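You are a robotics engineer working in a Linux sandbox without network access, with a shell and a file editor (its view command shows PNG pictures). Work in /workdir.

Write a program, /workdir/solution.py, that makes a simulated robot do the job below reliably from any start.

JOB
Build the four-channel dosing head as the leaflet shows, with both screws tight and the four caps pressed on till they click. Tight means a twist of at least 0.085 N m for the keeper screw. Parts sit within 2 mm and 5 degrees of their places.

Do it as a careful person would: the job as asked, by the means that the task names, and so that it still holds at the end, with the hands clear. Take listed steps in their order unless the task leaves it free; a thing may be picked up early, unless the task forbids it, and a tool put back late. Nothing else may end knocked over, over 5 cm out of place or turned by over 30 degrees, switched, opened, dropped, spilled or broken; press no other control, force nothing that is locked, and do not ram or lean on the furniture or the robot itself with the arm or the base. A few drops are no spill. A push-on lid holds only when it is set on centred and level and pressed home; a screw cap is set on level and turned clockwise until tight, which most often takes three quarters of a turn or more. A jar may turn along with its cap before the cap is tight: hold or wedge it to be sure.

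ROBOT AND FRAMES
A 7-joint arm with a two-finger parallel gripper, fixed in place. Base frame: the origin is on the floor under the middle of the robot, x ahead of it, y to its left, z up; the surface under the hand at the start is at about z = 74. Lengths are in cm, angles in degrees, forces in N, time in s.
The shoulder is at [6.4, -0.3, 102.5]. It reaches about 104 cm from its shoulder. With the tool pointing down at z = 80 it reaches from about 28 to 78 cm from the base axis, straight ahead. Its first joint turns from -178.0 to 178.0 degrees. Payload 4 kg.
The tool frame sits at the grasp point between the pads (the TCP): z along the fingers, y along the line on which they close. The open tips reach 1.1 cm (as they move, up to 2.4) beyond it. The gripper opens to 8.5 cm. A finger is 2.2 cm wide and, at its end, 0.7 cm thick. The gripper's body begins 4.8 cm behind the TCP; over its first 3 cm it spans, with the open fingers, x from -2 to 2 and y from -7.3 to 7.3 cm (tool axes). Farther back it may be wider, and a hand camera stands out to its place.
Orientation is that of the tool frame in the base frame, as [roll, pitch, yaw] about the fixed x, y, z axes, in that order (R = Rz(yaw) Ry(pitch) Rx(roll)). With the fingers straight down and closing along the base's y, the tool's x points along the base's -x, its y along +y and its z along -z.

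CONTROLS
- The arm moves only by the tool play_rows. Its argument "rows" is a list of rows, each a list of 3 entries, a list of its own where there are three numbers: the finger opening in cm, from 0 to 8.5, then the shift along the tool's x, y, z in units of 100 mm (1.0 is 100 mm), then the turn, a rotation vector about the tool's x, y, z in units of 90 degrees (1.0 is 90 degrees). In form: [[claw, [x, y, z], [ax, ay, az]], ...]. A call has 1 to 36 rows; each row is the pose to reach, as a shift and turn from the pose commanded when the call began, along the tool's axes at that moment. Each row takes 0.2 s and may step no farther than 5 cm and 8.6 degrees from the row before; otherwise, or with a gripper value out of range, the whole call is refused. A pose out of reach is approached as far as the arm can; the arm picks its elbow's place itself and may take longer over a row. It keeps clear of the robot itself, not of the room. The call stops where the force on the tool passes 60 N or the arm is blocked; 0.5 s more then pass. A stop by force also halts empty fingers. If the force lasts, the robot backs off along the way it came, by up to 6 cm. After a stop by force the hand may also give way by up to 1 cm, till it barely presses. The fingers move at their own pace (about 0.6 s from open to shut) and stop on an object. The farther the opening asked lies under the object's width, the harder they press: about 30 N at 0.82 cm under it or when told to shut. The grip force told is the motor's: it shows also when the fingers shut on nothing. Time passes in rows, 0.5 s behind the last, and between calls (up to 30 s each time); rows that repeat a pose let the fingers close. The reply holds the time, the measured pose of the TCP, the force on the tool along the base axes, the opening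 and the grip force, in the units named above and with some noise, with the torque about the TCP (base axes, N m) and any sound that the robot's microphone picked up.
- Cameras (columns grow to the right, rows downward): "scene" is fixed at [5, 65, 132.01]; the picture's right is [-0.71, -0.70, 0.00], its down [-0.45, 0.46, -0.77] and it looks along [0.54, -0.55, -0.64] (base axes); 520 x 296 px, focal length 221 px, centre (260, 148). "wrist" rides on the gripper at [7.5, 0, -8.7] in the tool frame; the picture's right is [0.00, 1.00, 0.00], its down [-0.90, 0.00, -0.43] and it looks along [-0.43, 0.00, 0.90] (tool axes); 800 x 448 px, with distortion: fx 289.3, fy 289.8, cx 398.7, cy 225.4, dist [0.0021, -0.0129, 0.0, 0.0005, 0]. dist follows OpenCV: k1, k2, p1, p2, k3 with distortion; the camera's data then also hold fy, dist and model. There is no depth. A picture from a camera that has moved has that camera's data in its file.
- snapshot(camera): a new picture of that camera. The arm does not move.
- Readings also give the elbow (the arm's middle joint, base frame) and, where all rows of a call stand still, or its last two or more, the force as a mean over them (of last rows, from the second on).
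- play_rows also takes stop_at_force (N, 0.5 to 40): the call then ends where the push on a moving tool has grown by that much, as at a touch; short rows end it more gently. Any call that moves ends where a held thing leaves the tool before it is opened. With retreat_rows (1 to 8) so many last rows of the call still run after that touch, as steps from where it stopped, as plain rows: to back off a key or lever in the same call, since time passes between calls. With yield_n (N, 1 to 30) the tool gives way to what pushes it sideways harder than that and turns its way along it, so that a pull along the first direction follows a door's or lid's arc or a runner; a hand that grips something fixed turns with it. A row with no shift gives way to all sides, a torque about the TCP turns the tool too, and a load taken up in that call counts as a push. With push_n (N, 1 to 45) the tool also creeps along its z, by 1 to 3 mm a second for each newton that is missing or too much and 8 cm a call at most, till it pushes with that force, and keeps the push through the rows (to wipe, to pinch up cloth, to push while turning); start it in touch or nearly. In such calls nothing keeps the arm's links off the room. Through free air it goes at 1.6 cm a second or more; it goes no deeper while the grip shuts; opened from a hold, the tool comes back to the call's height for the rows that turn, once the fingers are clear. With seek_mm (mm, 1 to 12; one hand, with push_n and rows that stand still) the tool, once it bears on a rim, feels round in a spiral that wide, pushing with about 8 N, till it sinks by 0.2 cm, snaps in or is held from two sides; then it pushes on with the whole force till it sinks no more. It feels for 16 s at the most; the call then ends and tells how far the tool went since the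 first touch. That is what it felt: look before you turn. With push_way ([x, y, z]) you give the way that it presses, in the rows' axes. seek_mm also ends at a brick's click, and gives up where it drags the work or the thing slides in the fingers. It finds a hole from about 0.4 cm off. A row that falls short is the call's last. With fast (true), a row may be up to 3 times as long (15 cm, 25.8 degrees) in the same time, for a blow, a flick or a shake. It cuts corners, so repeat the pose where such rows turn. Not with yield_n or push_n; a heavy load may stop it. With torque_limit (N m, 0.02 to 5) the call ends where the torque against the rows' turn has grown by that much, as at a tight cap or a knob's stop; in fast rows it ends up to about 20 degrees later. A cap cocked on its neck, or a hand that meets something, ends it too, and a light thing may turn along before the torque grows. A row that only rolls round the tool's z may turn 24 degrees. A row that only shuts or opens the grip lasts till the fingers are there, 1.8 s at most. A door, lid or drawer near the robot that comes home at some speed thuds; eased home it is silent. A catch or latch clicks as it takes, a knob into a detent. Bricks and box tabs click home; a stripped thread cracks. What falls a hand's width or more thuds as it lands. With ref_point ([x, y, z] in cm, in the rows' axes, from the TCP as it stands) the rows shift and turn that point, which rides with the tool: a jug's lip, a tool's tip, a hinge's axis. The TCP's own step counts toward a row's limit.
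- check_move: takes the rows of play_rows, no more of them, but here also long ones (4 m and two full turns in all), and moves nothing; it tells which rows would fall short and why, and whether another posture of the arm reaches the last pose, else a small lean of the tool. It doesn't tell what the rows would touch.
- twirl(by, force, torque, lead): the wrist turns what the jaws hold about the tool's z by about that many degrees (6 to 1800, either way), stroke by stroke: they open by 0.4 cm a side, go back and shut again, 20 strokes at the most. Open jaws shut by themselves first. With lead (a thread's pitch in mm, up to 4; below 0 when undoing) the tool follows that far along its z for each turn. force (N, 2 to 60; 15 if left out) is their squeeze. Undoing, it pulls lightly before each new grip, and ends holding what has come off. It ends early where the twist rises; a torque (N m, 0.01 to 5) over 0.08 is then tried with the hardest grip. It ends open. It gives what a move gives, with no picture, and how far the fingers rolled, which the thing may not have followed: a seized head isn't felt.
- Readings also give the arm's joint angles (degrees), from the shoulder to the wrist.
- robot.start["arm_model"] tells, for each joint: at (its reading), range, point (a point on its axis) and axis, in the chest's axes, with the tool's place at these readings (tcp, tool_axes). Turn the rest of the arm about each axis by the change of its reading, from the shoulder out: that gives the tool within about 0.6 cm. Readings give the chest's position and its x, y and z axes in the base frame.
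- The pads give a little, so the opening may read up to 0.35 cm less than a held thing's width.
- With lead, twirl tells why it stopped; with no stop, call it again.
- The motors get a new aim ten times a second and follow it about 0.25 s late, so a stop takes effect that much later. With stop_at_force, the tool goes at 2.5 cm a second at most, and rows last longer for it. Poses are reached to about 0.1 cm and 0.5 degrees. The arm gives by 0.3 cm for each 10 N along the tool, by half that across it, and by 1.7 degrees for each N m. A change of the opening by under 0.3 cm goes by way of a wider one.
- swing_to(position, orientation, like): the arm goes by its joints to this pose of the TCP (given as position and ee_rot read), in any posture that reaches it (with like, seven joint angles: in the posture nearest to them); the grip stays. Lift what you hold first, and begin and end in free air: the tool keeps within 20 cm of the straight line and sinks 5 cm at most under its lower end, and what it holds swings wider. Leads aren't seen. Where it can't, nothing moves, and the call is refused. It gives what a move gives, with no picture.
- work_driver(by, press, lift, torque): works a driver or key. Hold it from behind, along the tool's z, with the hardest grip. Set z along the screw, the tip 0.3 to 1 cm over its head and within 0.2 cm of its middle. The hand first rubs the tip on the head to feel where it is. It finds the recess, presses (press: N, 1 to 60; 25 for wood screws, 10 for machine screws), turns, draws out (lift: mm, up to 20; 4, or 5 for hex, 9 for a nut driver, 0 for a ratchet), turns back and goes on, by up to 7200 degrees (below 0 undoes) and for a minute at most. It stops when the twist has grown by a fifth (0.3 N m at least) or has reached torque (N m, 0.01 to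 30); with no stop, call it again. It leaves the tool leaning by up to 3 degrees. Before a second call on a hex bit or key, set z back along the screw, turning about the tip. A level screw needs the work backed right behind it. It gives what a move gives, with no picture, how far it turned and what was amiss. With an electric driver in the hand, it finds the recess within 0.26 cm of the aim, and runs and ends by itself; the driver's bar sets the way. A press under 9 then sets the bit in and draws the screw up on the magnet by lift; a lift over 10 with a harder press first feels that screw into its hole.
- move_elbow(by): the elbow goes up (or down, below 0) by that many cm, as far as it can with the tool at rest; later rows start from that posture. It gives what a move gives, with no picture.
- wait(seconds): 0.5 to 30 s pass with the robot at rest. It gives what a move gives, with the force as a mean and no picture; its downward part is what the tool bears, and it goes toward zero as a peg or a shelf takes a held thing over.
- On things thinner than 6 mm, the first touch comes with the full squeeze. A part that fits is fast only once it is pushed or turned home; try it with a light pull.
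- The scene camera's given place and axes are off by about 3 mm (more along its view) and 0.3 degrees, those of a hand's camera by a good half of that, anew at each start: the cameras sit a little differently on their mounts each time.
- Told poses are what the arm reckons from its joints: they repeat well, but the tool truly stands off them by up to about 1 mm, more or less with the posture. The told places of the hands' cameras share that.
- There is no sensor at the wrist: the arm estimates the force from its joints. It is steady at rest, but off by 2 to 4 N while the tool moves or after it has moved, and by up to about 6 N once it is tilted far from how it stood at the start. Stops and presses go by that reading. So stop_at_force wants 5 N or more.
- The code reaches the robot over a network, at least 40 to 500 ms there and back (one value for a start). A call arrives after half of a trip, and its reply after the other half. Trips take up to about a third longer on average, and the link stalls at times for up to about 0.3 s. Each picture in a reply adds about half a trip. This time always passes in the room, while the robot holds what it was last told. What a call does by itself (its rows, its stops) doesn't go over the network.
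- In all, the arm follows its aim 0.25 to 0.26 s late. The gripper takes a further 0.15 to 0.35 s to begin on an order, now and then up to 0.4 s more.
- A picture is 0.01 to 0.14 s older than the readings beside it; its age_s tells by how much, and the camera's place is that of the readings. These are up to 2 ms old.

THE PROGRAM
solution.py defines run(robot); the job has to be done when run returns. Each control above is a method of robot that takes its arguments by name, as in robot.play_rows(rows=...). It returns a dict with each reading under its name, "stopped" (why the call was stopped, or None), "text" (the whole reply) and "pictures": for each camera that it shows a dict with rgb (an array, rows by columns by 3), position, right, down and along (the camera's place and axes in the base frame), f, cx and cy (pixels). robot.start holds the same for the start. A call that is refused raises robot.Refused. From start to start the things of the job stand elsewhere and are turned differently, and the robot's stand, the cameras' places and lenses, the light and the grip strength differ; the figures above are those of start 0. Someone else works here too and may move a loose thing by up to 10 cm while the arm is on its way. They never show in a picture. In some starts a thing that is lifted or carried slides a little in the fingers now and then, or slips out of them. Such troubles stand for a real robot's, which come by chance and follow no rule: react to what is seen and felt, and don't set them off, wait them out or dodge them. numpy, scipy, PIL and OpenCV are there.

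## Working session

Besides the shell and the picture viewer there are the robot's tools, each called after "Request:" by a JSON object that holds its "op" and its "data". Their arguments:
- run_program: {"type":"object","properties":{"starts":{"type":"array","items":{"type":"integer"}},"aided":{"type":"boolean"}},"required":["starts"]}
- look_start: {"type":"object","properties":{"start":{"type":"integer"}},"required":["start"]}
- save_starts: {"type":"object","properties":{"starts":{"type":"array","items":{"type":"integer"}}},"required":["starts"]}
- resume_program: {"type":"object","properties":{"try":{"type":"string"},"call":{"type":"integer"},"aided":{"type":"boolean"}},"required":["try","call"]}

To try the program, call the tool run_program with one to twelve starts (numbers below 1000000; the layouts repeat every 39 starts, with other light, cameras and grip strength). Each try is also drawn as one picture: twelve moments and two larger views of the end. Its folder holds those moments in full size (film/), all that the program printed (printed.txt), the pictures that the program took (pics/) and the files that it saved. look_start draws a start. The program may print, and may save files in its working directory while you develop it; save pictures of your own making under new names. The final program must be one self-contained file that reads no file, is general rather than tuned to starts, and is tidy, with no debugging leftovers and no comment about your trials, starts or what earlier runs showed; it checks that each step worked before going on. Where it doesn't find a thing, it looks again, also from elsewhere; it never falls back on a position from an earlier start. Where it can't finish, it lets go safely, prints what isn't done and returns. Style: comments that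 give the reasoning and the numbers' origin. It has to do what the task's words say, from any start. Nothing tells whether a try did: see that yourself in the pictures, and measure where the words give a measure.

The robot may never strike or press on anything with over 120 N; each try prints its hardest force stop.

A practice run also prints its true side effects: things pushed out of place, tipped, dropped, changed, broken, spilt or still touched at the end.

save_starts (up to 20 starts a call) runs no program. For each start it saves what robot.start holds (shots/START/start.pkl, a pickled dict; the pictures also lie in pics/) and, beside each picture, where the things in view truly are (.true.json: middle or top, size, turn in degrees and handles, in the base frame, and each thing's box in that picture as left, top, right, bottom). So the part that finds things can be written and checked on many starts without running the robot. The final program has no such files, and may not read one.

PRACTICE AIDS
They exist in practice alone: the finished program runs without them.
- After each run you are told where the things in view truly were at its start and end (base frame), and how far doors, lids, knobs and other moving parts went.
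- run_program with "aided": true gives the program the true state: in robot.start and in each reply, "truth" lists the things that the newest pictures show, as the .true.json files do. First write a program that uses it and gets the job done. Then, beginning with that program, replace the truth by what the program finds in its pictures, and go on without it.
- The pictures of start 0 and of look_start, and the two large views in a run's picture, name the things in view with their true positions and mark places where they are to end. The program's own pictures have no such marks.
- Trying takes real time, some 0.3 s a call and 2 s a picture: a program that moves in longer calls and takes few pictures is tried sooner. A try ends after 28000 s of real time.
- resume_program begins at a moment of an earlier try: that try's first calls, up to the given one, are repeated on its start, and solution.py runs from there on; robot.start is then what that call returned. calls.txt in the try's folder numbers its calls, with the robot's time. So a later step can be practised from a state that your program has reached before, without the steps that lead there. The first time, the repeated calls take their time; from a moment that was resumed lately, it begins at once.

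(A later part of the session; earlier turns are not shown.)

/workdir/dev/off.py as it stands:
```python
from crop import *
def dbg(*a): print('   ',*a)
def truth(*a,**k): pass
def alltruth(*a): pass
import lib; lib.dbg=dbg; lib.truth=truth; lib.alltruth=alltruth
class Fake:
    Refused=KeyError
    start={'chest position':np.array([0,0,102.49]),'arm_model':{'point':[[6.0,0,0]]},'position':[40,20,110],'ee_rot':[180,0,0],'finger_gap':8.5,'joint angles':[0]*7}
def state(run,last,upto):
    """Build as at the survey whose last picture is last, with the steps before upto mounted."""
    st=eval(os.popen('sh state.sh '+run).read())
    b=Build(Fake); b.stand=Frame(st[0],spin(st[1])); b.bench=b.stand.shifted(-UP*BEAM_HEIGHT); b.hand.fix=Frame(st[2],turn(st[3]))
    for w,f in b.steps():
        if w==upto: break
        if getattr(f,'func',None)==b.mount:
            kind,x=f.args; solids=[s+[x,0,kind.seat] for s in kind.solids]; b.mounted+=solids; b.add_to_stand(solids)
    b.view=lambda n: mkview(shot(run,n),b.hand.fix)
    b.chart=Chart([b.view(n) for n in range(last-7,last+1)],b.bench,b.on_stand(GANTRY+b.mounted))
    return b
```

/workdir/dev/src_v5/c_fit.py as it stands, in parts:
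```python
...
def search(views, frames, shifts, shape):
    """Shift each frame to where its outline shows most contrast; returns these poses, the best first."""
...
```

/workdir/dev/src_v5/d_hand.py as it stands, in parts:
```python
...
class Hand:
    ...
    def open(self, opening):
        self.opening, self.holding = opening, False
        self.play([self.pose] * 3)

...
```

```bash
cd /workdir; cat src/g_parts.py; cat src/d_hand.py
```

```text
# ---------------------------------------------------------------- the parts
def on_axis(*depths):
    return [-UP * depth for depth in depths]


class Kind:
    """A kind of part. Its frame lies on top of its head, the piece that is gripped; z is up as it goes in.

    width    across the grip                      depth   how far down the fingertips go
    floor    how far down they may go at most     length  down to its lowest point
    rest     its height over the bench at first   seat    its height over the beam when it is home
    stroke   how far it goes in"""
    round, long = True, False
    body = ()                          # head and body are lists of convex solids
    along = 2                          # its long axis
    offsets = (0.0,)                   # places along its x where it may be gripped
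    pitches = (0, 7, 14, 20, 26, 32)   # how far the hand may lean about the fingers' closing line
    slack = (0.6, 0.6, 0.1, 0, 0, 0)   # how far a sighting may be off, as fit takes it
    reaches = (0.6, 0.3, 0.15)         # and how far its edges are looked for, round by round
    shortfall = 0.55                   # it may be let go this far above its seat, which allows for a slide in the fingers
    top, touch_gap, press = 0.0, 0.0, 6   # its top's height, and the opening and force that it is pressed home with
    # When it has fallen: the slope of its axis on a level floor, the points at which it may be taken, and for
    # the grip that stands it up, the depth at which the pads end and the least lean toward its tip.
    rise, holds, pinch, least_pitch = 0, (), 0.0, 45
    most_skew = 90                     # how far from square to the fingers it may lie when they close on it
    least_match = 0.45                 # true poses match by 0.52 or more, chance edges by under 0.4

    @property
    def solids(self):
        return list(self.head) + list(self.body)

    def points(self):
        return np.concatenate([filled(solid[::1 + len(solid) // 24], 0.4) for solid in self.solids])

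    @property
    def middle(self):
        """The middle of its head."""
        return UP * self.head[0][:, 2].min() / 2

    def core(self):
        """Points well inside its head."""
        return self.middle + 0.8 * (filled(self.head[0][::5], 0.4) - self.middle)

    @property
    def blob(self):
        """The middle of what shows of it in the chart."""
        return self.middle

    def shape(self, view, frame):
        """What it is measured by where it stands."""
        return [(silhouette(view, frame, self.head, self.body), self.tint)]

    def whole_shape(self, view, frame):
        """What it is measured by when it lies anyhow, on anything."""
        return self.shape(view, frame) + [(silhouette(view, frame, self.body, self.head), unlike)] * bool(self.body)

    def uprights(self, way):
        """The ways it may stand; way is the heading of its lump in the chart."""
        return [spin(way)]

    def lyings(self, way):
        """The ways it may lie on a level floor."""
        return [lying(yaw, self.rise) for yaw in range(0, 360, 6)] + [np.eye(3), FLIP] * (not self.long)

    def leanings(self, way):
        """The ways it may lie on other things."""
        return [lying(yaw, rise) for yaw in range(0, 360, 8) for rise in (-40, -25, -10, 4, 18, 32, 46)]

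    def match(self, views, frame, shape):
        """The share of its outline that pictures bear out, where they show its colour; a third of them may be blocked."""
        colour = [materials(view.colour(frame.world(self.core)))[self.material].mean() for view in views]
        shares = [fit([view], frame, shape, [0] * 6, (0.12,))[1] for view in views] * ramp(np.array(colour), 0.1, 0.6)
        return np.sort(shares)[len(views) // 3:].mean()

    def upside_down(self, views, frame):
        return False

    def is_upright(self, part):
        return angle(part.R[:, 2], UP) < 14

    def turned(self, part, rotation):
        """The part turned about the middle of its head."""
        return Frame(part.world(self.middle) - rotation @ part.R @ self.middle, rotation @ part.R)

    def reversed(self, part):
        return self.turned(part, turn(part.R[:, 0] * 180))

    def settled(self, views, part):
        """Pictures give a slope to 10 degrees only; a part that is so nearly on end stands."""
        for rest in (UP, -UP):
            if angle(part.R[:, 2], rest) < (14 if self.long else 22):
                part = self.turned(part, shortest_turn(part.R[:, 2], rest))
        return part

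    def standing(self, chart, points):
        return [Frame(at_height(p, chart.bench.p[2] + self.rest)) for p in points]


class Barrel(Kind):
    long, shortfall, most_skew = True, 1.5, 62
    width, depth, floor, length, rest, seat, stroke = 1.44, 1.2, 1.4, 7.7, 8.1, 1.7, 6.0
    head = (drum(0.72, -1.4, 0), drum(0.9, -1.7, -1.4))   # neck and flange
    body = (drum(0.62, -6.2, -1.7), drum(0.17, -7.7, -6.2))   # the clear tube and the needle
    rise, holds, pinch = 3, on_axis(0.7, 3.0, 5.2), 0.85

    def __init__(self, colour):
        self.material, self.name = colour, colour + " barrel"
        self.tint = {"blue": blueness, "yellow": yellowness}[colour]

    def sightings(self, chart):
        # A barrel's neck is centred 7 cm over the bench, a plunger's collar 6 cm.
        return self.standing(chart, [p for p in chart.blobs(self.material) if p[2] - chart.bench.p[2] > 6.5])


class Plunger(Kind):
    long, shortfall, most_skew = True, 1.5, 62
    width, depth, floor, length, rest, seat, stroke, top = 1.48, 1.1, 1.2, 6.4, 6.8, 2.9, 5.2, 1.95
    head = (drum(0.75, -1.2, 0),)
    rise, holds, pinch = 4, on_axis(0.6, -1.3, 3.0, 5.8), 1.15

    def __init__(self, colour):
        self.material, self.name = colour, colour + " plunger"
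        self.tint, piston = {"blue": (blueness, 0.39), "yellow": (yellowness, 0.26)}[colour]
        self.body = (drum(piston, -6.4, -5.8), drum(piston - 0.05, -5.8, -1.2), drum(0.31, 0, self.top))

    def sightings(self, chart):
        return self.standing(chart, [p for p in chart.blobs(self.material) if 4.5 < p[2] - chart.bench.p[2] <= 6.5])


class Screw(Kind):
    name, material = "screw", "steel"
    width, depth, floor, length, rest, seat, stroke = 1.0, 0.75, 1.0, 2.1, 2.1, 2.0, 1.0
    head, body = (drum(0.5, -0.6, 0),), (drum(0.3, -2.1, -0.6),)
    blob = vec(0, 0, -0.7)
    rise, holds, pinch, least_pitch = 10, on_axis(0.3, 1.3), 0.7, 53

    def shape(self, view, frame):
        return [(rim(0.48, n=32), unwooden)]   # only the head's top: its sides mirror what is around

    def whole_shape(self, view, frame):
        return [(silhouette(view, frame, self.solids, spacing=1.0), unlike)]

    def leanings(self, way):
        return [lying(yaw, rise) for yaw in range(0, 360, 15) for rise in (-15, 10, 35, 60)]

    def sightings(self, chart):
        return self.standing(chart, [p for p, black in chart.spots("steel", 1.8, 0.5) if black < 0.45])


class Cap(Kind):
    name, material, press = "cap", "black", 12
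    width, depth, floor, length, rest, seat, stroke = 1.6, 1.05, 1.3, 1.5, 1.5, 5.4, 1.0
    head = (drum(0.8, -1.5, 0),)
    tint = staticmethod(dull)
    holds, pinch, least_pitch = on_axis(0.75), 0.62, 57
    least_match = 0.65   # the ends of the black rests match by up to 0.5, a cap by 0.85 or more

    def whole_shape(self, view, frame):
        return [(silhouette(view, frame, self.head), unlike)]   # the stand's base is nearly as dark

    def leanings(self, way):
        return [np.eye(3)] + [lying(yaw, rise) for yaw in range(0, 360, 15) for rise in (0, 40)]

    def settled(self, views, part):
        part = super().settled(views, part if part.R[2, 2] > 0 else self.reversed(part))
        return self.reversed(part) if self.upside_down(views, part) else part

    def upside_down(self, views, frame):
        """Then its bore shows, at about 0.6 of the rim's brightness."""
        if not self.is_upright(frame):
            return False
        shade = [[view.colour(frame.world(rim(r).points)).mean() for r in (0.15, 0.6)] for view in views]
        return np.mean([bore / (face + 1) for bore, face in shade]) < 0.8

    def sightings(self, chart):
        return self.standing(chart, [p for p, black in chart.spots("black", 1.0, 0.8) if black > 0.5])


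class Slab(Kind):
    """A long part, gripped across its middle; it may lie aslant on something."""
    round, along, most_skew = False, 0, 15
    offsets = (0.0, -1.5, 1.5, -3.0, 3.0)

    def is_upright(self, part):
        return abs(part.R[2, 1]) < 0.6   # its two faces are alike

    def settled(self, views, part):
        return part

    def lyings(self, way):
        return [spin(way + yaw) @ turn([roll, 0, 0]) for yaw in range(-9, 10, 3) for roll in (0, 90)]

    def leanings(self, way):
        return [spin(way + yaw) @ turn([0, pitch, 0]) @ turn([roll, 0, 0])
                for yaw in (-6, -3, 0, 3, 6) for pitch in range(-48, 49, 6) for roll in (-50, -22, 0, 22, 50)]

    def sightings(self, chart):
        score, frame = chart.slab(self.material, self.span, self.width, self.levels)
        if score < 0.3:
            return []
        views = [v for v in chart.views if v.sees(frame.p) and unit(v.cam.p - frame.p)[2] > 0.75]
        frame = frame.shifted(-self.middle)
        return [fit(views, frame, self.shape, np.multiply(self.slack, 2), (1.0, 0.6, 0.3))[0]] if views else []


class Plate(Slab):
    name, material, span, levels = "keeper plate", "red", 15.8, (0.3, 0.8, 1.3, 1.8)
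    width, depth, floor, length, rest, seat, stroke = 3.0, 0.58, 0.6, 0.6, 0.6, 0.9, 1.4
    head = (block(15.8, 3.0, -0.6, 0, 0.4),)
    slack = (0.6, 0.6, 0.4, 5, 3, 3)
    holds = grid((0, -3, 3, -6.5, 6.5), (0,), (-0.3,))
    touch_gap = 1.8   # the fingertips pass the barrels' necks

    def shape(self, view, frame):
        return [(silhouette(view, frame, self.head), redness), (openings(view, frame, CHANNELS, 0.8, 0.6), redness)]


class Bar(Slab):
    name, material, span, levels = "drive bar", "black", 20.0, (0.7, 1.7)
    width, depth, floor, length, rest, seat, stroke = 2.4, 0.85, 0.92, 1.0, 1.0, 3.9, 3.5
    head = (block(20, 2.4, -1.0, 0, 0.3),)
    slack = (0.6, 0.6, 0.4, 0.5, 3, 3)   # its narrow top tells little of its roll
    holds = grid((0, -3, 3, -6, 6, -9, 9), (0,), (-0.5,))
    touch_gap = 1.0   # the fingertips pass the plungers' stems

    def shape(self, view, frame):
        return [(rectangle(20, 2.4), greyness), (holes(CHANNELS, 0.4) + holes(RODS, 0.5), greyness)]

    def whole_shape(self, view, frame):
        facing = unit(frame.local(view.cam.p))[2]
        face = 0.0 if facing > 0 else -self.length
        rims = holes(CHANNELS, 0.4, face) + holes(RODS, 0.5, face)
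        return [(silhouette(view, frame, self.head), unlike), (rims if abs(facing) > 0.4 else Outline([]), greyness)]


class Driver(Slab):
    name, material, span, levels = "hex driver", "green", 6.0, (10.0,)
    long, along, shortfall, most_skew = True, 2, 1.5, 62
    width, depth, floor, length, rest, stroke = 1.8, 2.8, 3.0, 10.78, 11.1, 3.1
    head = (block(6, 1.8, -2.2, 0, 0.3, 0.3), drum(0.55, -3.2, -2.2))   # handle and hub
    body = (drum(0.23, -10.78, -3.2),)
    tip = vec(0, 0, -10.78)
    tint = staticmethod(greenness)
    offsets, pitches = (0.0,), (0,)
    slack = (0.6, 0.6, 0.1, 0, 0, 3)
    reaches = (1.4, 0.7, 0.3, 0.15)   # it can lean by 4.5 degrees in its holder, which moves the handle by 0.9 cm
    rise, holds, pinch = 0, on_axis(1.1, 2.8, 4.5), 2.0
    is_upright, settled, leanings = Kind.is_upright, Kind.settled, Kind.leanings

    def tip_shape(self, view, frame):
        return [(silhouette(view, frame, self.body, self.head, 1.0), unlike)]

    def uprights(self, way):
        return [spin(yaw) for yaw in range(0, 180, 6)]

    def lyings(self, way):
        """Flat, on its tip and one end of its handle, or upside down on its handle."""
        return (Kind.lyings(self, way) + [lying(yaw, 18) @ spin(90) for yaw in range(0, 360, 6)]
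                + [spin(yaw) @ FLIP for yaw in range(0, 180, 6)])


BARRELS = {colour: Barrel(colour) for colour in ("blue", "yellow")}
PLUNGERS = {colour: Plunger(colour) for colour in ("blue", "yellow")}
PLATE, SCREW, DRIVER, BAR, CAP = Plate(), Screw(), Driver(), Bar(), Cap()
COLOURS = ("blue", "yellow", "yellow", "blue")   # the leaflet: wide syringes outside, narrow ones inside


# ---------------------------------------------------------------- the arm and its hand
CAMERA = vec(7.5, 0.0, -8.7)                   # its place in the tool frame
UPPER_ARM, FOREARM, WRIST = 42.1, 31.4, 31.0   # from the arm model: shoulder-elbow, elbow-wrist, wrist-TCP
WIDE_OPEN = 8.5
HALF_PAD = 1.1                                 # half a finger's width


class Trouble(Exception):
    """A step went wrong in a way that another attempt may put right."""


class Blocked(Trouble):
    """The arm did not get where it was sent."""


class Unfinished(Exception):
    """A step cannot be done."""


def link_angle(gap):
    """The fingers swing on links 5.7 cm long, which hang straight at an opening of 1.2 cm."""
    return np.arcsin((min(gap, WIDE_OPEN) / 2 - 0.6) / 5.7)


def tip_reach(gap):
    """How far the fingertips stand beyond the TCP: from 2.4 cm shut to 1.1 cm open."""
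    return 5.7 * np.cos(link_angle(gap)) - 3.3


def hand_solids(gap):
    """Convex solids (corner points in the tool frame) round pads, fingers, links and palm, as the camera shows them."""
    y, z, crank = gap / 2, tip_reach(gap), 0.58 - link_angle(gap)
    joints = [(y + 2.57, z - 5.1), (3.06 + 3.17 * np.cos(crank), -8.35 + 3.17 * np.sin(crank))]
    links = [(a + da, b + db) for a, b in joints for da, db in ((0.3, 0.65), (0.7, 0.1))]
    profiles = [(HALF_PAD, [(y, z), (y + 0.7, z), (y + 0.7, z - 3.8), (y, z - 3.8)]),
                (1.0, [(y + 0.6, z - 0.9), (y + 1.25, z - 0.9), (y + 1.3, z - 4.0), (y + 0.6, z - 4.0)]),
                (1.3, [(y + 0.1, z - 3.6), (y + 1.5, z - 3.4), (0.9, -6.5), (3.0, -9.0)] + links),
                (2.0, [(0.0, -4.8), (y + 2.2, -4.8), (4.6, -7.8), (0.0, -7.8)])]
    return [np.array([[x, side * y, z] for x in (-half, half) for y, z in profile])
            for half, profile in profiles for side in (-1, 1)]


@functools.lru_cache(maxsize=None)
def finger_points(gap):
    return np.concatenate([filled(solid, 0.6) for solid in hand_solids(gap)[:4]])


@functools.lru_cache(maxsize=None)
def body_points(gap):
    """Points all over the hand behind its fingers: knuckles, palm, camera, camera module and wrist."""
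    boxes = [grid((5.2, 9.8), (-2.3, 2.3), (-6.6, -11.0)), grid((4.5, 10.0), (-4.5, 4.5), (-13.0, -18.0))]
    return np.concatenate([filled(solid, 1.3) for solid in hand_solids(gap)[4:] + boxes]
                          + [rim(3.9 if z > -14 else 4.6, z, n=16).points for z in range(-8, -38, -2)])


def hand_points(gap):
    return np.r_[finger_points(round(gap, 1)), body_points(round(gap, 1))]


def camera_at(eye, yaw, pitch=0.0):
    R = tool_down(yaw, pitch)
    return Frame(eye - R @ CAMERA, R)


def straight(start, goal, step):
    """Poses along a straight line, as far apart as rows may be (8.6 degrees) or step."""
    twist = rotvec(start.R.T @ goal.R)
    n = int(np.ceil(max(norm(goal.p - start.p) / step, norm(twist) / 7.5, 1)))
    return [Frame(start.p + (goal.p - start.p) * k / n, start.R @ turn(twist * k / n)) for k in range(1, n + 1)]


class Hand:
    def __init__(self, robot):
        self.robot, self.reply = robot, robot.start
        self.shoulder = robot.start["chest position"] + vec(robot.start["arm_model"]["point"][0][0], 0, 0)
        self.opening = WIDE_OPEN
        self.holding = self.clicked = False
        self.fix = None   # how the camera truly sits on its mount

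    @property
    def pose(self):
        return Frame(self.reply["position"], Rotation.from_euler("xyz", self.reply["ee_rot"], degrees=True).as_matrix())

    @property
    def gap(self):
        return self.reply["finger_gap"]

    def call(self, control, **arguments):
        """Use a control. Returns why it was cut short, or None."""
        try:
            self.reply = getattr(self.robot, control)(**arguments)
        except self.robot.Refused as refusal:
            raise Trouble("%s was refused: %s" % (control, refusal))
        stopped = self.reply["stopped"]
        self.clicked |= "snap" in self.reply["text"]
        if self.holding and "left the tool" in (stopped or ""):
            self.reply = self.robot.wait(seconds=1.0)   # emptied fingers need a moment to shut
        if self.holding and self.gap < 0.15:
            self.holding = False
            raise Trouble("the part slipped out of the fingers")
        return stopped

    def look(self):
        view = View(self.robot.snapshot(camera="wrist")["pictures"]["wrist"], self.fix)
        view.hide([self.pose.world(solid) for solid in hand_solids(self.gap)])
        return view

    def bearing(self, p):
        return heading(p - self.shoulder)

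    def posture(self, pose):
        """The seven joint angles for a pose with the elbow straight up, or None if the elbow would be near a stop."""
        wrist = pose.world([0, 0, -WRIST]) - self.shoulder
        span, out = norm(wrist), flat(heading(wrist))
        if not 28 < span < 71.5:
            return None
        rise = np.arcsin(wrist[2] / span)
        upper, lower = (rise + side * np.arccos((span ** 2 + a ** 2 - b ** 2) / (2 * span * a))
                        for side, a, b in ((1, UPPER_ARM, FOREARM), (-1, FOREARM, UPPER_ARM)))
        forearm, left = out * np.cos(lower) + UP * np.sin(lower), np.cross(UP, out)
        x, _, z = pose.R.T
        hinge = np.cross(forearm, z)
        return [heading(wrist), 90 - np.degrees(upper), 0.0, np.degrees(upper - lower),
                heading([hinge @ left, -z @ left]), angle(forearm, z), heading([x @ np.cross(z, hinge), x @ hinge])]

    def reaches(self, pose, roll=160):
        """Whether the arm gets there with its wrist joints clear of their stops (117 and 175) and of lying in line."""
        q = self.posture(pose)
        return q is not None and abs(q[4]) < 100 and 20 < q[5] < 108 and abs(q[6]) <= roll

    def within_reach(self, pose):
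        """The pose, its fingers leaned outward (or inward) just as far as the arm needs to get there."""
        axis = np.cross(flat(self.bearing(pose.p)), UP)
        leaned = (Frame(pose.p, turn(axis * lean * side) @ pose.R) for lean in range(0, 45, 4) for side in (1, -1))
        return next((q for q in leaned if self.reaches(q, 180)), pose)

    def arc(self, start, goal):
        """Poses from start to goal round the shoulder, along which the wrist never rolls through its stop."""
        def polar(pose, roll):
            yaw, lean = yaw_and_lean(pose.R)
            bearing = self.bearing(pose.p)
            twist = roll + wrap(yaw - bearing - roll)
            return np.r_[norm((pose.p - self.shoulder)[:2]), bearing, pose.p[2], twist, spin(-bearing) @ lean]

        def pose_at(c):
            return Frame(at_height(self.shoulder + c[0] * flat(c[1]), c[2]), turn(spin(c[1]) @ c[4:]) @ tool_down(c[1] + c[3]))

        a, b = polar(start, self.reply["joint angles"][6]), polar(goal, (self.posture(goal) or [0])[-1])
        fine = [pose_at(a + (b - a) * f) for f in np.linspace(0, 1, 9)]
        rows = max(max(norm(q.p - p.p) / 3.0, norm(rotvec(p.R.T @ q.R)) / 7.5) for p, q in zip(fine, fine[1:]))
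        return [pose_at(a + (b - a) * f) for f in np.linspace(0, 1, int(np.ceil(8 * rows)) + 2)]

    def play(self, poses, **options):
        """Go through poses, one row each. Returns why the call was cut short, or None."""
        here = self.pose
        rows = [[self.opening, (here.local(q.p) / 10).tolist(), (rotvec(here.R.T @ q.R) / 90).tolist()] for q in poses]
        return self.call("play_rows", rows=rows, **options)

    def follow(self, poses):
        """Go through free air."""
        for first in range(0, len(poses), 36):
            batch = poses[first:first + 36]
            stopped = self.play(batch)
            if stopped or norm(self.pose.p - batch[-1].p) > 1.0:
                raise Blocked("a move fell short: %s" % stopped)

    def line(self, goal, step=2.5):
        self.follow(straight(self.pose, goal, step) + [goal])

    def rise(self, by, step=2.0):
        self.line(self.pose.shifted(UP * by), step)

    def feel(self, way, step, force):
        """Move by way till something pushes back with force; returns whether it did.

        A stop comes 0.25 s late and the arm gives 0.3 cm for 10 N, so each 0.1 cm of step adds 4 N."""
        poses = straight(self.pose, self.pose.shifted(way), step)
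        return any(self.play(poses[first:first + 36], stop_at_force=force) for first in range(0, len(poses), 36))

    def land(self, goal, point, tolerance=0.05):
        """Come down on a pose so that a point of the tool is within tolerance of its place, sideways.

        Friction in the joints leaves up to 1 mm, the same each time for the same approach; so it is repeated."""
        lead = UP + 0.25 * np.cross(UP, flat(self.bearing(goal.p)))
        aim = goal
        for _ in range(3):
            self.follow(straight(self.pose, aim.shifted(lead), 2.0) + [aim.shifted(lead * f) for f in (1, 0.7, 0.4, 0.15, 0, 0)])
            error = goal.world(point) - self.pose.world(point)
            if norm(error[:2]) < tolerance:
                break
            aim = Frame(self.pose.p + 0.6 * error, self.pose.R)

    def straighten(self, goal):
        """Swing by the joints to a pose, with the elbow straight up."""
        angles = Rotation.from_matrix(goal.R).as_euler("xyz", degrees=True)
        self.call("swing_to", position=goal.p.tolist(), orientation=angles.tolist(), like=list(map(float, self.posture(goal))))

    def open(self, opening):
        self.opening, self.holding = opening, False
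        self.play([self.pose] * 3)

    def grip(self):
        """Shut the fingers with their full force. Returns whether they hold something."""
        self.open(0.0)
        self.holding = self.gap > 0.2
        return self.holding
```

```bash
cd /workdir; grep -n "== mount screw" -A22 runs/028_start114/log.txt | cut -c1-200 | head -70; cat dev/spy.py | head -70; cat dev/t33.py
```

```text
47: 452 c166 p48  == mount screw -6.9
48- 452 c166 p48  grip (10, 14, 0.0) 1.3621953201299724
49- 459 c168 p49  above 1.0 [80.48 18.63 76.16] [0. 0. 0.] 
50- 467 c173 p50  gripped 0.97 [ 0.19 -0.    1.68] [-0.8, -1.5, -0.3]
51- 468 c174 p50  yaw 0 0.63
52- 475 c176 p51  stand 0.98 [0.04 0.04 0.  ] 0.14
53- 483 c178 p51  down 0.06 True 0
54- 495 c182 p51  pressed 0.0 [-0.7, -0.2, 1.5] False 
55: 497 c183 p51  == mount screw 6.9
56- 497 c183 p51  grip (90, 20, 0.0) 3.505126151439997
57- 503 c185 p52  above 1.0 [66.45 12.87 76.17] [0. 0. 0.] 
58- 511 c190 p53  gripped 0.97 [0.16 0.   1.83] [-1.0, -1.5, 1.5]
59- 512 c191 p53  yaw 190 0.44
60- 519 c193 p54  stand 0.96 [-0.09  0.02  0.  ] 0.09
61- 529 c196 p54  down 0.2 True 0
62- 542 c200 p54  pressed 0.07 [0.3, 0.0, 0.7] False 
63- 543 c201 p54  == driver
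64- 543 c201 p54  grip (0, 0, 0.0) 0.0042790968634203305
65- 548 c203 p55  above 0.96 [59.57 14.32 85.07] [ 0.   0.  24.9] 
66- 559 c208 p56  gripped 1.79 [-0.04 -0.   -0.48] [-0.5, 0.6, 0.7]
67- 565 c211 p57  inspected 0.93 [-0.16  0.04 -0.18] [-0.  -1.4  0.1]
68- 565 c211 p57  inspected 1.0 [-0.16  0.04 -0.18] [-0.  -1.4  0.1]
69- 569 c214 p58  head 0.31 [6.63 0.31 2.  ] tip [ 0.09 -0.04 10.48]
70- 582 c218 p60  relocated 0.99 [-0.02 -0.02  0.  ] -0.07
71- 582 c218 p60  TROUBLE a screw's head does not show [ 44.34  38.52 103.35] [69.6, 36.4, 38.0, 63.8, -11.5, 84.8, -81.6]
72- 589 c221 p61  inspected 0.95 [-0.02 -0.02  0.  ] [ 0.  -0.1 -0.1]
73- 589 c221 p61  inspected 1.0 [-0.02 -0.02  0.  ] [ 0.  -0.1 -0.1]
74- 593 c224 p62  head 0.25 [6.66 0.27 2.  ] tip [ 0.08 -0.02 10.47]
75- 606 c228 p64  relocated 0.99 [-0.03 -0.02  0.  ] -0.08
76- 606 c228 p64  TROUBLE a screw's head does not show [ 44.2   38.57 103.41] [68.2, 35.3, 34.2, 64.5, -8.9, 83.6, -83.4]
77- 613 c231 p65  inspected 0.96 [-0.03  0.03 -0.02] [ 0.1  0.1 -0. ]
import json, pickle
np.set_printoptions(precision=2,suppress=True,linewidth=200)
ARM_X=6.0
SPY=None
class Spy:
    def __init__(s,robot):
        global SPY; SPY=s
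        robot.start.setdefault('arm_model',{'point':[[ARM_X,0,0]]}); s.r=robot; s.start=robot.start; s.Refused=robot.Refused; s.last=robot.start; s.T=[]; s.hist=[]; s.n=0; s.calls=0
        s.f=open('log.txt','w'); s.j=open('shots.jsonl','w')
    def __getattr__(s,n):
        def f(**kw):
            r=getattr(s.r,n)(**kw); s.calls+=1
            if n=='snapshot':
                s.T=r.get('truth',[]); s.n+=1; s.hist.append(s.T)
                s.j.write(json.dumps(dict(n=s.n,call=s.calls,truth=s.T,hand={k:s.last[k] for k in ('time','position','ee_rot','finger_gap')}),default=lambda a:np.asarray(a).tolist())+'\n'); s.j.flush()
            else:
                s.last=r
                x=[l for l in r['text'].split('\n') if not l.startswith(('time','position','ee_rot','ft_force','torque:','finger_gap','grip_force','joint','elbow','chest','truth','mean force','turned','stops so far')) and 'as much as was asked' not in l and 'stops so far' not in l and 'approached as far' not in l*(n=='move_elbow')]
                if x: dbg('   >',n,' / '.join(x)[:300])
            return r
        return f
def dbg(*a):
    print('%4d c%-3d p%-3d'%(SPY.last['time'],SPY.calls,SPY.n),*a,file=SPY.f,flush=True)
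NAMES={'blue':'wide','yellow':'narrow'}
def truth(name,frame,look=False):
    if look and 'truth' in SPY.start: SPY.snapshot(camera='wrist')
    w=[NAMES.get(x,x) for x in name.split()]
    ts=[t for t in SPY.T if all(x in t['name'] for x in w) and 'holder' not in t['name']]
    if not ts: return
    if frame is None: return dbg('     TRUE',[(t['name'][7:],t['foot_top_z'][1],t['tilt']) for t in ts])
    mid={'barrel':-3.85,'plunger':-2.2,'screw':-1.05,'cap':-.75,'plate':-.3,'bar':-.5,'driver':-5.39}[w[-1]]
    c=frame.world([0,0,mid]); t=min(ts,key=lambda t:norm(t['centre']-c))
    R=Rotation.from_euler('xyz',SPY.last['ee_rot'],degrees=True).as_matrix(); e=spin(-heading(R[:,0]))@(np.array(t['centre'])-c)
    dbg('     TRUE-est',e,'top',t['foot_top_z'][1],'tilt',t['tilt'],'vs %.1f'%np.degrees(np.arccos(min(1,frame.R[2,2]))),'BIG'*int(norm(e)>.3))
def alltruth(name):
    w=[NAMES.get(x,x) for x in name.split()]
    dbg('     ALL',{(tuple(t['centre']),tuple(t['foot_top_z']),t['yaw'],t['tilt']) for T in SPY.hist[-8:] for t in T if all(x in t['name'] for x in w) and 'holder' not in t['name']})
from off import *
b=state('028_start114',13,'tightening'); ims=[]
for n in (58,62,82,90,92,94,96,98):
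    v=b.view(n); x=-6.9 if n==96 else 6.9
    h=b.seat(x,2.0); c=v.pixel(h.p); c0=np.rint(c).astype(int)-20
    im=cv2.resize(bgr(v.rgb)[c0[1]:c0[1]+40,c0[0]:c0[0]+40],None,fx=9,fy=9,interpolation=cv2.INTER_CUBIC)
    for p in v.pixel(h.world(rim(0.48).points)): cv2.circle(im,tuple(np.rint((p-c0+.5)*9).astype(int)),1,(0,255,0),-1)
    cv2.putText(im,str(n),(5,20),0,0.7,(255,0,0),2); ims.append(im)
cv2.imwrite('/workdir/v/a.png',tile(ims,4))
```

```bash
cd /workdir; cat src/c_fit.py; cat src/e_stand.py
```

```text
# ---------------------------------------------------------------- fitting outlines to pictures
class Outline:
    """Points on a part's edges, in its own frame: rows of place, outward way and the edge's own way."""

    def __init__(self, rows):
        self.rows = np.array(rows, float).reshape(-1, 3, 3)
        self.points, self.normals, self.tangents = self.rows.transpose(1, 0, 2)

    def __add__(self, other):
        return Outline(np.r_[self.rows, other.rows])

    def only(self, keep):
        return Outline(self.rows[keep])


def rim(radius, z=0.0, x=0.0, hole=False, n=24):
    ways = [flat(a) for a in np.arange(n) * 360.0 / n]
    return Outline([[w * radius + [x, 0, z], -w if hole else w, np.cross(UP, w)] for w in ways])


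def holes(xs, radius, z=0.0, n=24):
    return Outline([rim(radius, z, x, True, n).rows for x in xs])


def openings(view, frame, xs, radius, thickness):
    """The arcs of a plate's upper and lower hole rims between which a view sees through it."""
    eye, seen = frame.local(view.cam.p), Outline([])
    for x, (z, other) in itertools.product(xs, ((0, -thickness), (-thickness, 0))):
        ring = rim(radius, z, x, hole=True)
        through = ring.points + (ring.points - eye) * (other - z) / (z - eye[2])
        seen += ring.only(np.hypot(through[:, 0] - x, through[:, 1]) < radius - 0.02)
    return seen


def rectangle(length, width, z=0.0, corner=0.45, step=0.3):
    rows = []
    for side in (-1, 1):
        for x in np.linspace(-length / 2 + corner, length / 2 - corner, int(length / step)):
            rows.append([[x, side * width / 2, z], [0, side, 0], [1, 0, 0]])
        for y in np.linspace(-width / 2 + corner, width / 2 - corner, int(2 * width / step)):
            rows.append([[side * length / 2, y, z], [side, 0, 0], [0, 1, 0]])
    return Outline(rows)


def drum(radius, low, high, x=0.0):
    """Corner points of an upright cylinder."""
    return np.r_[rim(radius, low, x, n=36).points, rim(radius, high, x, n=36).points]


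def block(length, width, low, high, corner=0.0, edge=0.0):
    """Corner points of a box; its upright edges are rounded by corner, the level ones by edge."""
    points = []
    for bend in np.radians([0, 30, 60, 90] if edge else [0]):
        inset, drop = edge * (1 - np.cos(bend)), edge * (1 - np.sin(bend))
        for way in map(flat, np.arange(7.5, 360, 15.0)):
            p = np.sign(way) * [length / 2 - corner, width / 2 - corner, 0] + way * (corner - inset)
            points += [p + UP * (low + drop), p + UP * (high - drop)]
    return np.array(points)


def filled(corners, step):
    """Points all through a convex solid, about step apart."""
    pairs = np.array(list(itertools.combinations(corners, 2)))
    points = np.concatenate([corners] + [pairs[:, 0] * f + pairs[:, 1] * (1 - f) for f in np.linspace(0, 1, 24)])
    return points[np.unique(np.floor(points / step), axis=0, return_index=True)[1]]


def distance_from(solid, points):
    """Signed distance of points from an upright drum (a solid as long as it is wide) or block."""
    middle, half = (solid.max(0) + solid.min(0)) / 2, np.ptp(solid, axis=0) / 2
    out = np.abs(points - middle) - half
    if abs(half[0] - half[1]) < 0.01:
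        out = np.c_[np.hypot(*(points - middle)[:, :2].T) - half[0], out[:, 2]]
    return np.linalg.norm(np.maximum(out, 0), axis=1) + np.minimum(out.max(1), 0)


def silhouette(view, frame, solids, hidden_by=(), spacing=2.0):
    """The outer outline that convex solids (corner points in a frame) show, a point every few pixels."""
    eye = frame.local(view.cam.p)
    shown = [view.pixel(frame.world(s)).astype(np.float32) for s in list(solids) + list(hidden_by)]
    hulls = [cv2.convexHull(uv, returnPoints=False)[:, 0] for uv in shown]
    rows = []
    for i, solid in enumerate(solids):
        ring = np.r_[hulls[i], hulls[i][0]]
        run = np.r_[0, np.cumsum(np.linalg.norm(np.diff(shown[i][ring], axis=0), axis=1))]
        marks = np.arange(spacing / 2, run[-1], max(spacing, run[-1] / 160))
        k = np.searchsorted(run, marks) - 1
        first, tangents = solid[ring[k]], solid[ring[k + 1]] - solid[ring[k]]
        points = first + tangents * ((marks - run[k]) / (run[k + 1] - run[k]))[:, None]
        tangents /= np.linalg.norm(tangents, axis=1, keepdims=True)
        normals = np.cross(tangents, points - eye)
        normals /= np.linalg.norm(normals, axis=1, keepdims=True)
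        normals *= np.sign((normals * (points - solid.mean(0))).sum(1))[:, None]
        others = [shown[j][hull] for j, hull in enumerate(hulls) if j != i]
        rows += [row for row, uv in zip(zip(points, normals, tangents), view.pixel(frame.world(points)))
                 if all(cv2.pointPolygonTest(other, tuple(uv), True) < -1 for other in others)]
    return Outline(rows)


def crossings(view, frame, outline):
    """An outline's pixels, and the outward way across the edge at each."""
    points = frame.world(outline.points)
    uv = view.pixel(points)
    along = view.pixel(points + 0.01 * outline.tangents @ frame.R.T) - uv
    across = along[:, ::-1] * [1, -1] / np.maximum(np.linalg.norm(along, axis=1, keepdims=True), 1e-9)
    return uv, across * np.sign(((view.pixel(points + 0.01 * outline.normals @ frame.R.T) - uv) * across).sum(1))[:, None]


def search(views, frames, shifts, shape):
    """Shift each frame to where its outline shows most contrast; returns these poses, the best first."""
    found = []
    for frame in frames:
        score = np.zeros(len(shifts))
        for view in views:
            moves = (view.pixel(frame.p + shifts) - view.pixel(frame.p))[:, None, None]
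            for outline, tint in shape(view, frame):
                if len(outline.rows):
                    uv, across = (a[::2, None] for a in crossings(view, frame, outline))
                    pairs = uv + across * [[-2.0], [2.0]] + moves   # two pixels within and without
                    fall = -np.diff(tint(view.colour_at(pairs)))[..., 0]
                    score += ((np.clip(fall / 35, -0.5, 1) - 0.3) * view.free_at(pairs).all(-1)).sum(1)
        found.append((score.max(), frame.shifted(shifts[score.argmax()])))
    return [frame for _, frame in sorted(found, key=lambda pair: -pair[0])]


def trace(view, frame, outline, tint, reach):
    """Find each outline point's edge within reach (cm): where tint(colour) falls fastest going outward.

    Returns which points are in clear view, which have an edge, those edges' pixels and their outward normals."""
    uv, across = crossings(view, frame, outline)
    step = 0.35   # pixels
    n = int(reach * view.scale(frame.world(outline.points.mean(0))) / step) + 5
    line = uv[:, None] + across[:, None] * (np.arange(-n, n + 1) * step)[:, None]
    fall = -ndimage.gaussian_filter1d(tint(view.colour_at(line)), 1.5, axis=1, order=1, mode="nearest")
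    fall *= ndimage.minimum_filter1d(view.free_at(line), 5, axis=1)
    best = fall[:, 4:-4].argmax(1) + 4
    before, peak, after = (fall[np.arange(len(best)), best + k] for k in (-1, 0, 1))
    shift = np.clip((before - after) / np.minimum(2 * (before - 2 * peak + after), -1e-6), -1, 1)
    # A fall of one grey level a step is a contrast of about seven levels, well over the pictures' grain.
    clear = view.free_at(line[:, n - 4:n + 5]).all(1)
    found = clear & (peak > 1.0) & (peak >= before) & (peak >= after)
    edge = uv + across * ((best - n + shift) * step)[:, None]
    return clear, found, edge[found], across[found]


def moved(frame, x):
    """A frame shifted by x[:3] (cm) and turned by x[3:6] (degrees), in its own axes."""
    return frame @ Frame(x[:3], turn(x[3:6]))


def fit(views, frame, shape, slack, reaches=(0.4, 0.2, 0.1), mount_slack=(0,) * 6, swell=0.3):
    """Move a frame till a part's edges lie on those in the pictures.

    shape(view, frame) lists (outline, tint) pairs. slack is how far each of the frame's six freedoms is
    expected to be off (0 holds it); with mount_slack the views' cameras are corrected too.
    Returns the frame and the share of visible edge points that agree with it."""
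    cams = [view.cam for view in views]
    # Blur shifts an edge toward its dark side by a part of a pixel, so each outline may swell (pixels).
    slack = np.r_[slack, mount_slack, [swell] * len(shape(views[0], frame))]
    free = np.nonzero(slack)[0]
    x = np.zeros(len(slack))
    for reach in reaches:
        now = moved(frame, x)
        sets, visible = [], 0
        for view, cam in zip(views, cams):
            for k, (outline, tint) in enumerate(shape(view, now)):
                if len(outline.rows):
                    clear, found, uv, across = trace(view, now, outline, tint, reach)
                    sets.append((view, cam, k, outline.points[found], uv, across))
                    visible += clear.sum()
        if sum(len(s[3]) for s in sets) < 8:
            return frame, 0.0

        def misses(y):
            x[free] = y * slack[free]
            pose, mount = moved(frame, x), Frame(x[6:9], turn(x[9:12]))
            return np.concatenate([((v.pixel(pose.world(p), cam @ mount) - uv) * n).sum(1) + x[12 + k]
                                   for v, cam, k, p, uv, n in sets])

        y = x[free] / slack[free]
        for soft in (reach * views[0].scale(frame.p) / 3, 0.4):
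            y = robust_solve(misses, y, max(soft, 0.4))
        agree = (np.abs(misses(y)) < 0.8).sum() / visible
        for view, cam in zip(views, cams):
            view.cam = moved(cam, x[6:12])
    return moved(frame, x), float(agree)


def robust_solve(misses, y, soft, rounds=5):
    """Gauss-Newton on pixel misses with Cauchy weights; y is in units of its expected size."""
    for _ in range(rounds):
        r = misses(y)
        J = np.array([misses(y + 1e-3 * e) - r for e in np.eye(len(y))]).T / 1e-3
        w = 1 / (1 + (r / soft) ** 2)
        y = y - np.linalg.solve(J.T @ (J * w[:, None]) + np.eye(len(y)), J.T @ (w * r) + y)
    return y


# ---------------------------------------------------------------- the stand
# Sizes are in cm, measured on the parts. The stand's frame lies in the middle of its beam's top face, x along it.
BEAM_HEIGHT = 9.2                      # over the bench
CHANNELS = (-4.5, -1.5, 1.5, 4.5)
SCREW_HOLES = (-6.9, 6.9)
RODS = (-8.8, 8.8)
ROD_TOP = 6.4
NOMINAL_BENCH = 74.0                   # from the brief; the touch on the beam replaces it
BASE_HEIGHT, REST_HEIGHT = 1.6, 1.2    # the stand's base; the rests that the plate and the bar come on
BASE = block(21, 11, -BEAM_HEIGHT, BASE_HEIGHT - BEAM_HEIGHT)
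GANTRY = ([block(20, 3.6, -3, 0)] + [block(2.6, 3.6, -BEAM_HEIGHT, 0) + [x, 0, 0] for x in (-8.7, 8.7)]
          + [drum(0.4, 0, ROD_TOP, x) for x in RODS])


def spot_stand(view):
    """Find the stand in one picture by its row of four dark holes in a bright beam. Returns (score, frame) or None."""
    level = NOMINAL_BENCH + BEAM_HEIGHT
    top = Map(view, Frame(view.on_level(view.centre - [0, 55], level)), 45, 45, 7)
    inner, outer = top.ring_mean(top.grey, 0, 0.5), top.ring_mean(top.grey, 0.9, 1.35)
    spread = np.sqrt(np.maximum(top.ring_mean(top.grey ** 2, 0.9, 1.35) - outer ** 2, 0))
    darkness = (outer - inner - spread) / (outer + 10) * (top.ring_mean(top.seen, 0, 1.4) > 0.99)
    spots = [p for _, p in top.peaks(darkness, 0.12, 1.0)]
    found = []
    for a, b in itertools.combinations(spots, 2):
        if abs(norm(a - b) - 9) < 0.35 and all(min(norm(p - a - (b - a) * f) for p in spots) < 0.3 for f in (1 / 3, 2 / 3)):
            frame = Frame((a + b) / 2, spin(heading(b - a)))
            margins = view.colour(frame.world([[x, y, 0] for x in range(-8, 9) for y in (-1.25, 1.25)]))
            found.append((np.percentile(margins.min(1), 20), frame))
    return max((f for f in found if f[0] > 60), key=lambda f: f[0], default=None)


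def beam_shape(view, frame):
    return [(rectangle(20, 3.6), bright)]


def base_shape(view, frame):
    return [(silhouette(view, frame, [BASE], GANTRY), unwooden)]


def bare_beam_shape(view, frame):
    return beam_shape(view, frame) + [(holes(CHANNELS, 0.7), bright)]
```

```bash
cd /workdir; python - <<'E'
import glob,re,numpy as np
D=[];H=[]
for f in sorted(glob.glob('runs/02[4-8]_*/log.txt')):
    L=open(f).read().split('\n'); cur=None; first={}
    for l in L:
        m=re.search(r'== (mount \w+|driver)',l)
        if m: cur=m.group(1)
        if cur=='mount screw':
            m=re.search(r' down (-?[\d.]+)',l)
            if m: D.append((float(m.group(1)),f[5:17]))
        m=re.search(r' head ([\d.]+) \[\s*(-?[\d.]+)\s+(-?[\d.]+)\s+(-?[\d.]+)',l)
        if m:
            a,x,y,z=map(float,m.groups())
            if z>1.99: H.append((a,abs(x)-6.9,y,f[5:17]))
print(sorted(d for d,_ in D)); print([d for d in D if d[0]>.13])
print(len(H)); h=np.array([x[:3] for x in H]); g=h[:,0]>.6
print(np.percentile(h[g,0],[0,5,50]),np.percentile(np.hypot(h[g,1],h[g,2]),[50,90,95,100])); print([x for x in H if x[0]<.75 or np.hypot(x[1],x[2])>.22][:20])
E
cat dev/res.py dev/state.sh; grep -n "screw" runs/028_start114/calls.txt | head -3; sed -n 192,202p runs/028_start114/calls.txt | cut -c1-200
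```

```text
[-0.22, -0.21, -0.2, -0.2, -0.19, -0.08, -0.08, -0.07, -0.05, -0.03, -0.02, -0.02, -0.01, -0.01, -0.01, -0.0, 0.0, -0.0, 0.01, 0.01, 0.01, 0.01, 0.02, 0.03, 0.03, 0.03, 0.03, 0.03, 0.03, 0.03, 0.03, 0.03, 0.03, 0.04, 0.04, 0.04, 0.04, 0.04, 0.04, 0.04, 0.04, 0.04, 0.04, 0.05, 0.05, 0.05, 0.06, 0.06, 0.06, 0.06, 0.06, 0.06, 0.06, 0.06, 0.06, 0.07, 0.07, 0.07, 0.07, 0.07, 0.07, 0.08, 0.08, 0.09, 0.09, 0.1, 0.11, 0.11, 0.12, 0.14, 0.18, 0.2, 0.8, 0.9, 0.91, 0.97, 1.06, 2.79]
[(0.91, '025_start35/'), (0.97, '025_start35/'), (0.18, '025_start35/'), (2.79, '026_start27/'), (0.8, '027_start104'), (0.9, '027_start104'), (1.06, '027_start109'), (0.14, '028_start101'), (0.2, '028_start114')]
71
[0.75  0.943 1.   ] [0.04242641 0.10163322 0.16788026 0.60033324]
[(0.31, -0.27000000000000046, 0.31, '028_start114'), (0.25, -0.2400000000000002, 0.27, '028_start114'), (0.31, -0.11000000000000032, 0.18, '028_start114'), (0.31, -0.25, 0.29, '028_start114'), (0.25, -0.16000000000000014, 0.22, '028_start114'), (0.28, -0.10000000000000053, 0.22, '028_start114'), (0.0, 0.0, 0.0, '028_start114'), (0.31, -0.13000000000000078, 0.2, '028_start114'), (0.75, -0.5200000000000005, 0.3, '028_start114')]

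def restore(robot,state,done):
    """A Build as it is after so many steps."""
    b=Build(robot); steps=b.steps()
    b.stand=Frame(state[0],spin(state[1])); b.bench=b.stand.shifted(-UP*BEAM_HEIGHT); b.hand.fix=Frame(state[2],turn(state[3]))
    b.hand.opening=b.hand.gap
    k=[w for w,_ in steps].index(done)
    for w,f in steps[:k]:
        if getattr(f,'func',None)==b.mount:
            kind,x=f.args; solids=[s+[x,0,kind.seat] for s in kind.solids]; b.mounted+=solids; b.add_to_stand(solids)
    return b,[steps[1]]+steps[k:]
def run(robot):
    robot=Spy(robot)
    b,steps=restore(robot,STATE,FROM)
    try:
        for w,f in steps:
            f()
            if w==TILL: break
    except Unfinished as r: dbg("GAVE UP",r)
    b.persist(b.withdraw)
grep -m1 STATE /workdir/runs/$1/log.txt | sed 's/.*STATE //; s/\]\] .*/]]/; s/ //g'
192 519.8 s play_rows
193 519.9 s snapshot
194 521.9 s play_rows
195 523.9 s play_rows
196 529.6 s play_rows
197 531.2 s play_rows
198 532.8 s play_rows
199 535.8 s play_rows
200 542.4 s play_rows
201 543.7 s play_rows
202 548.7 s play_rows
```

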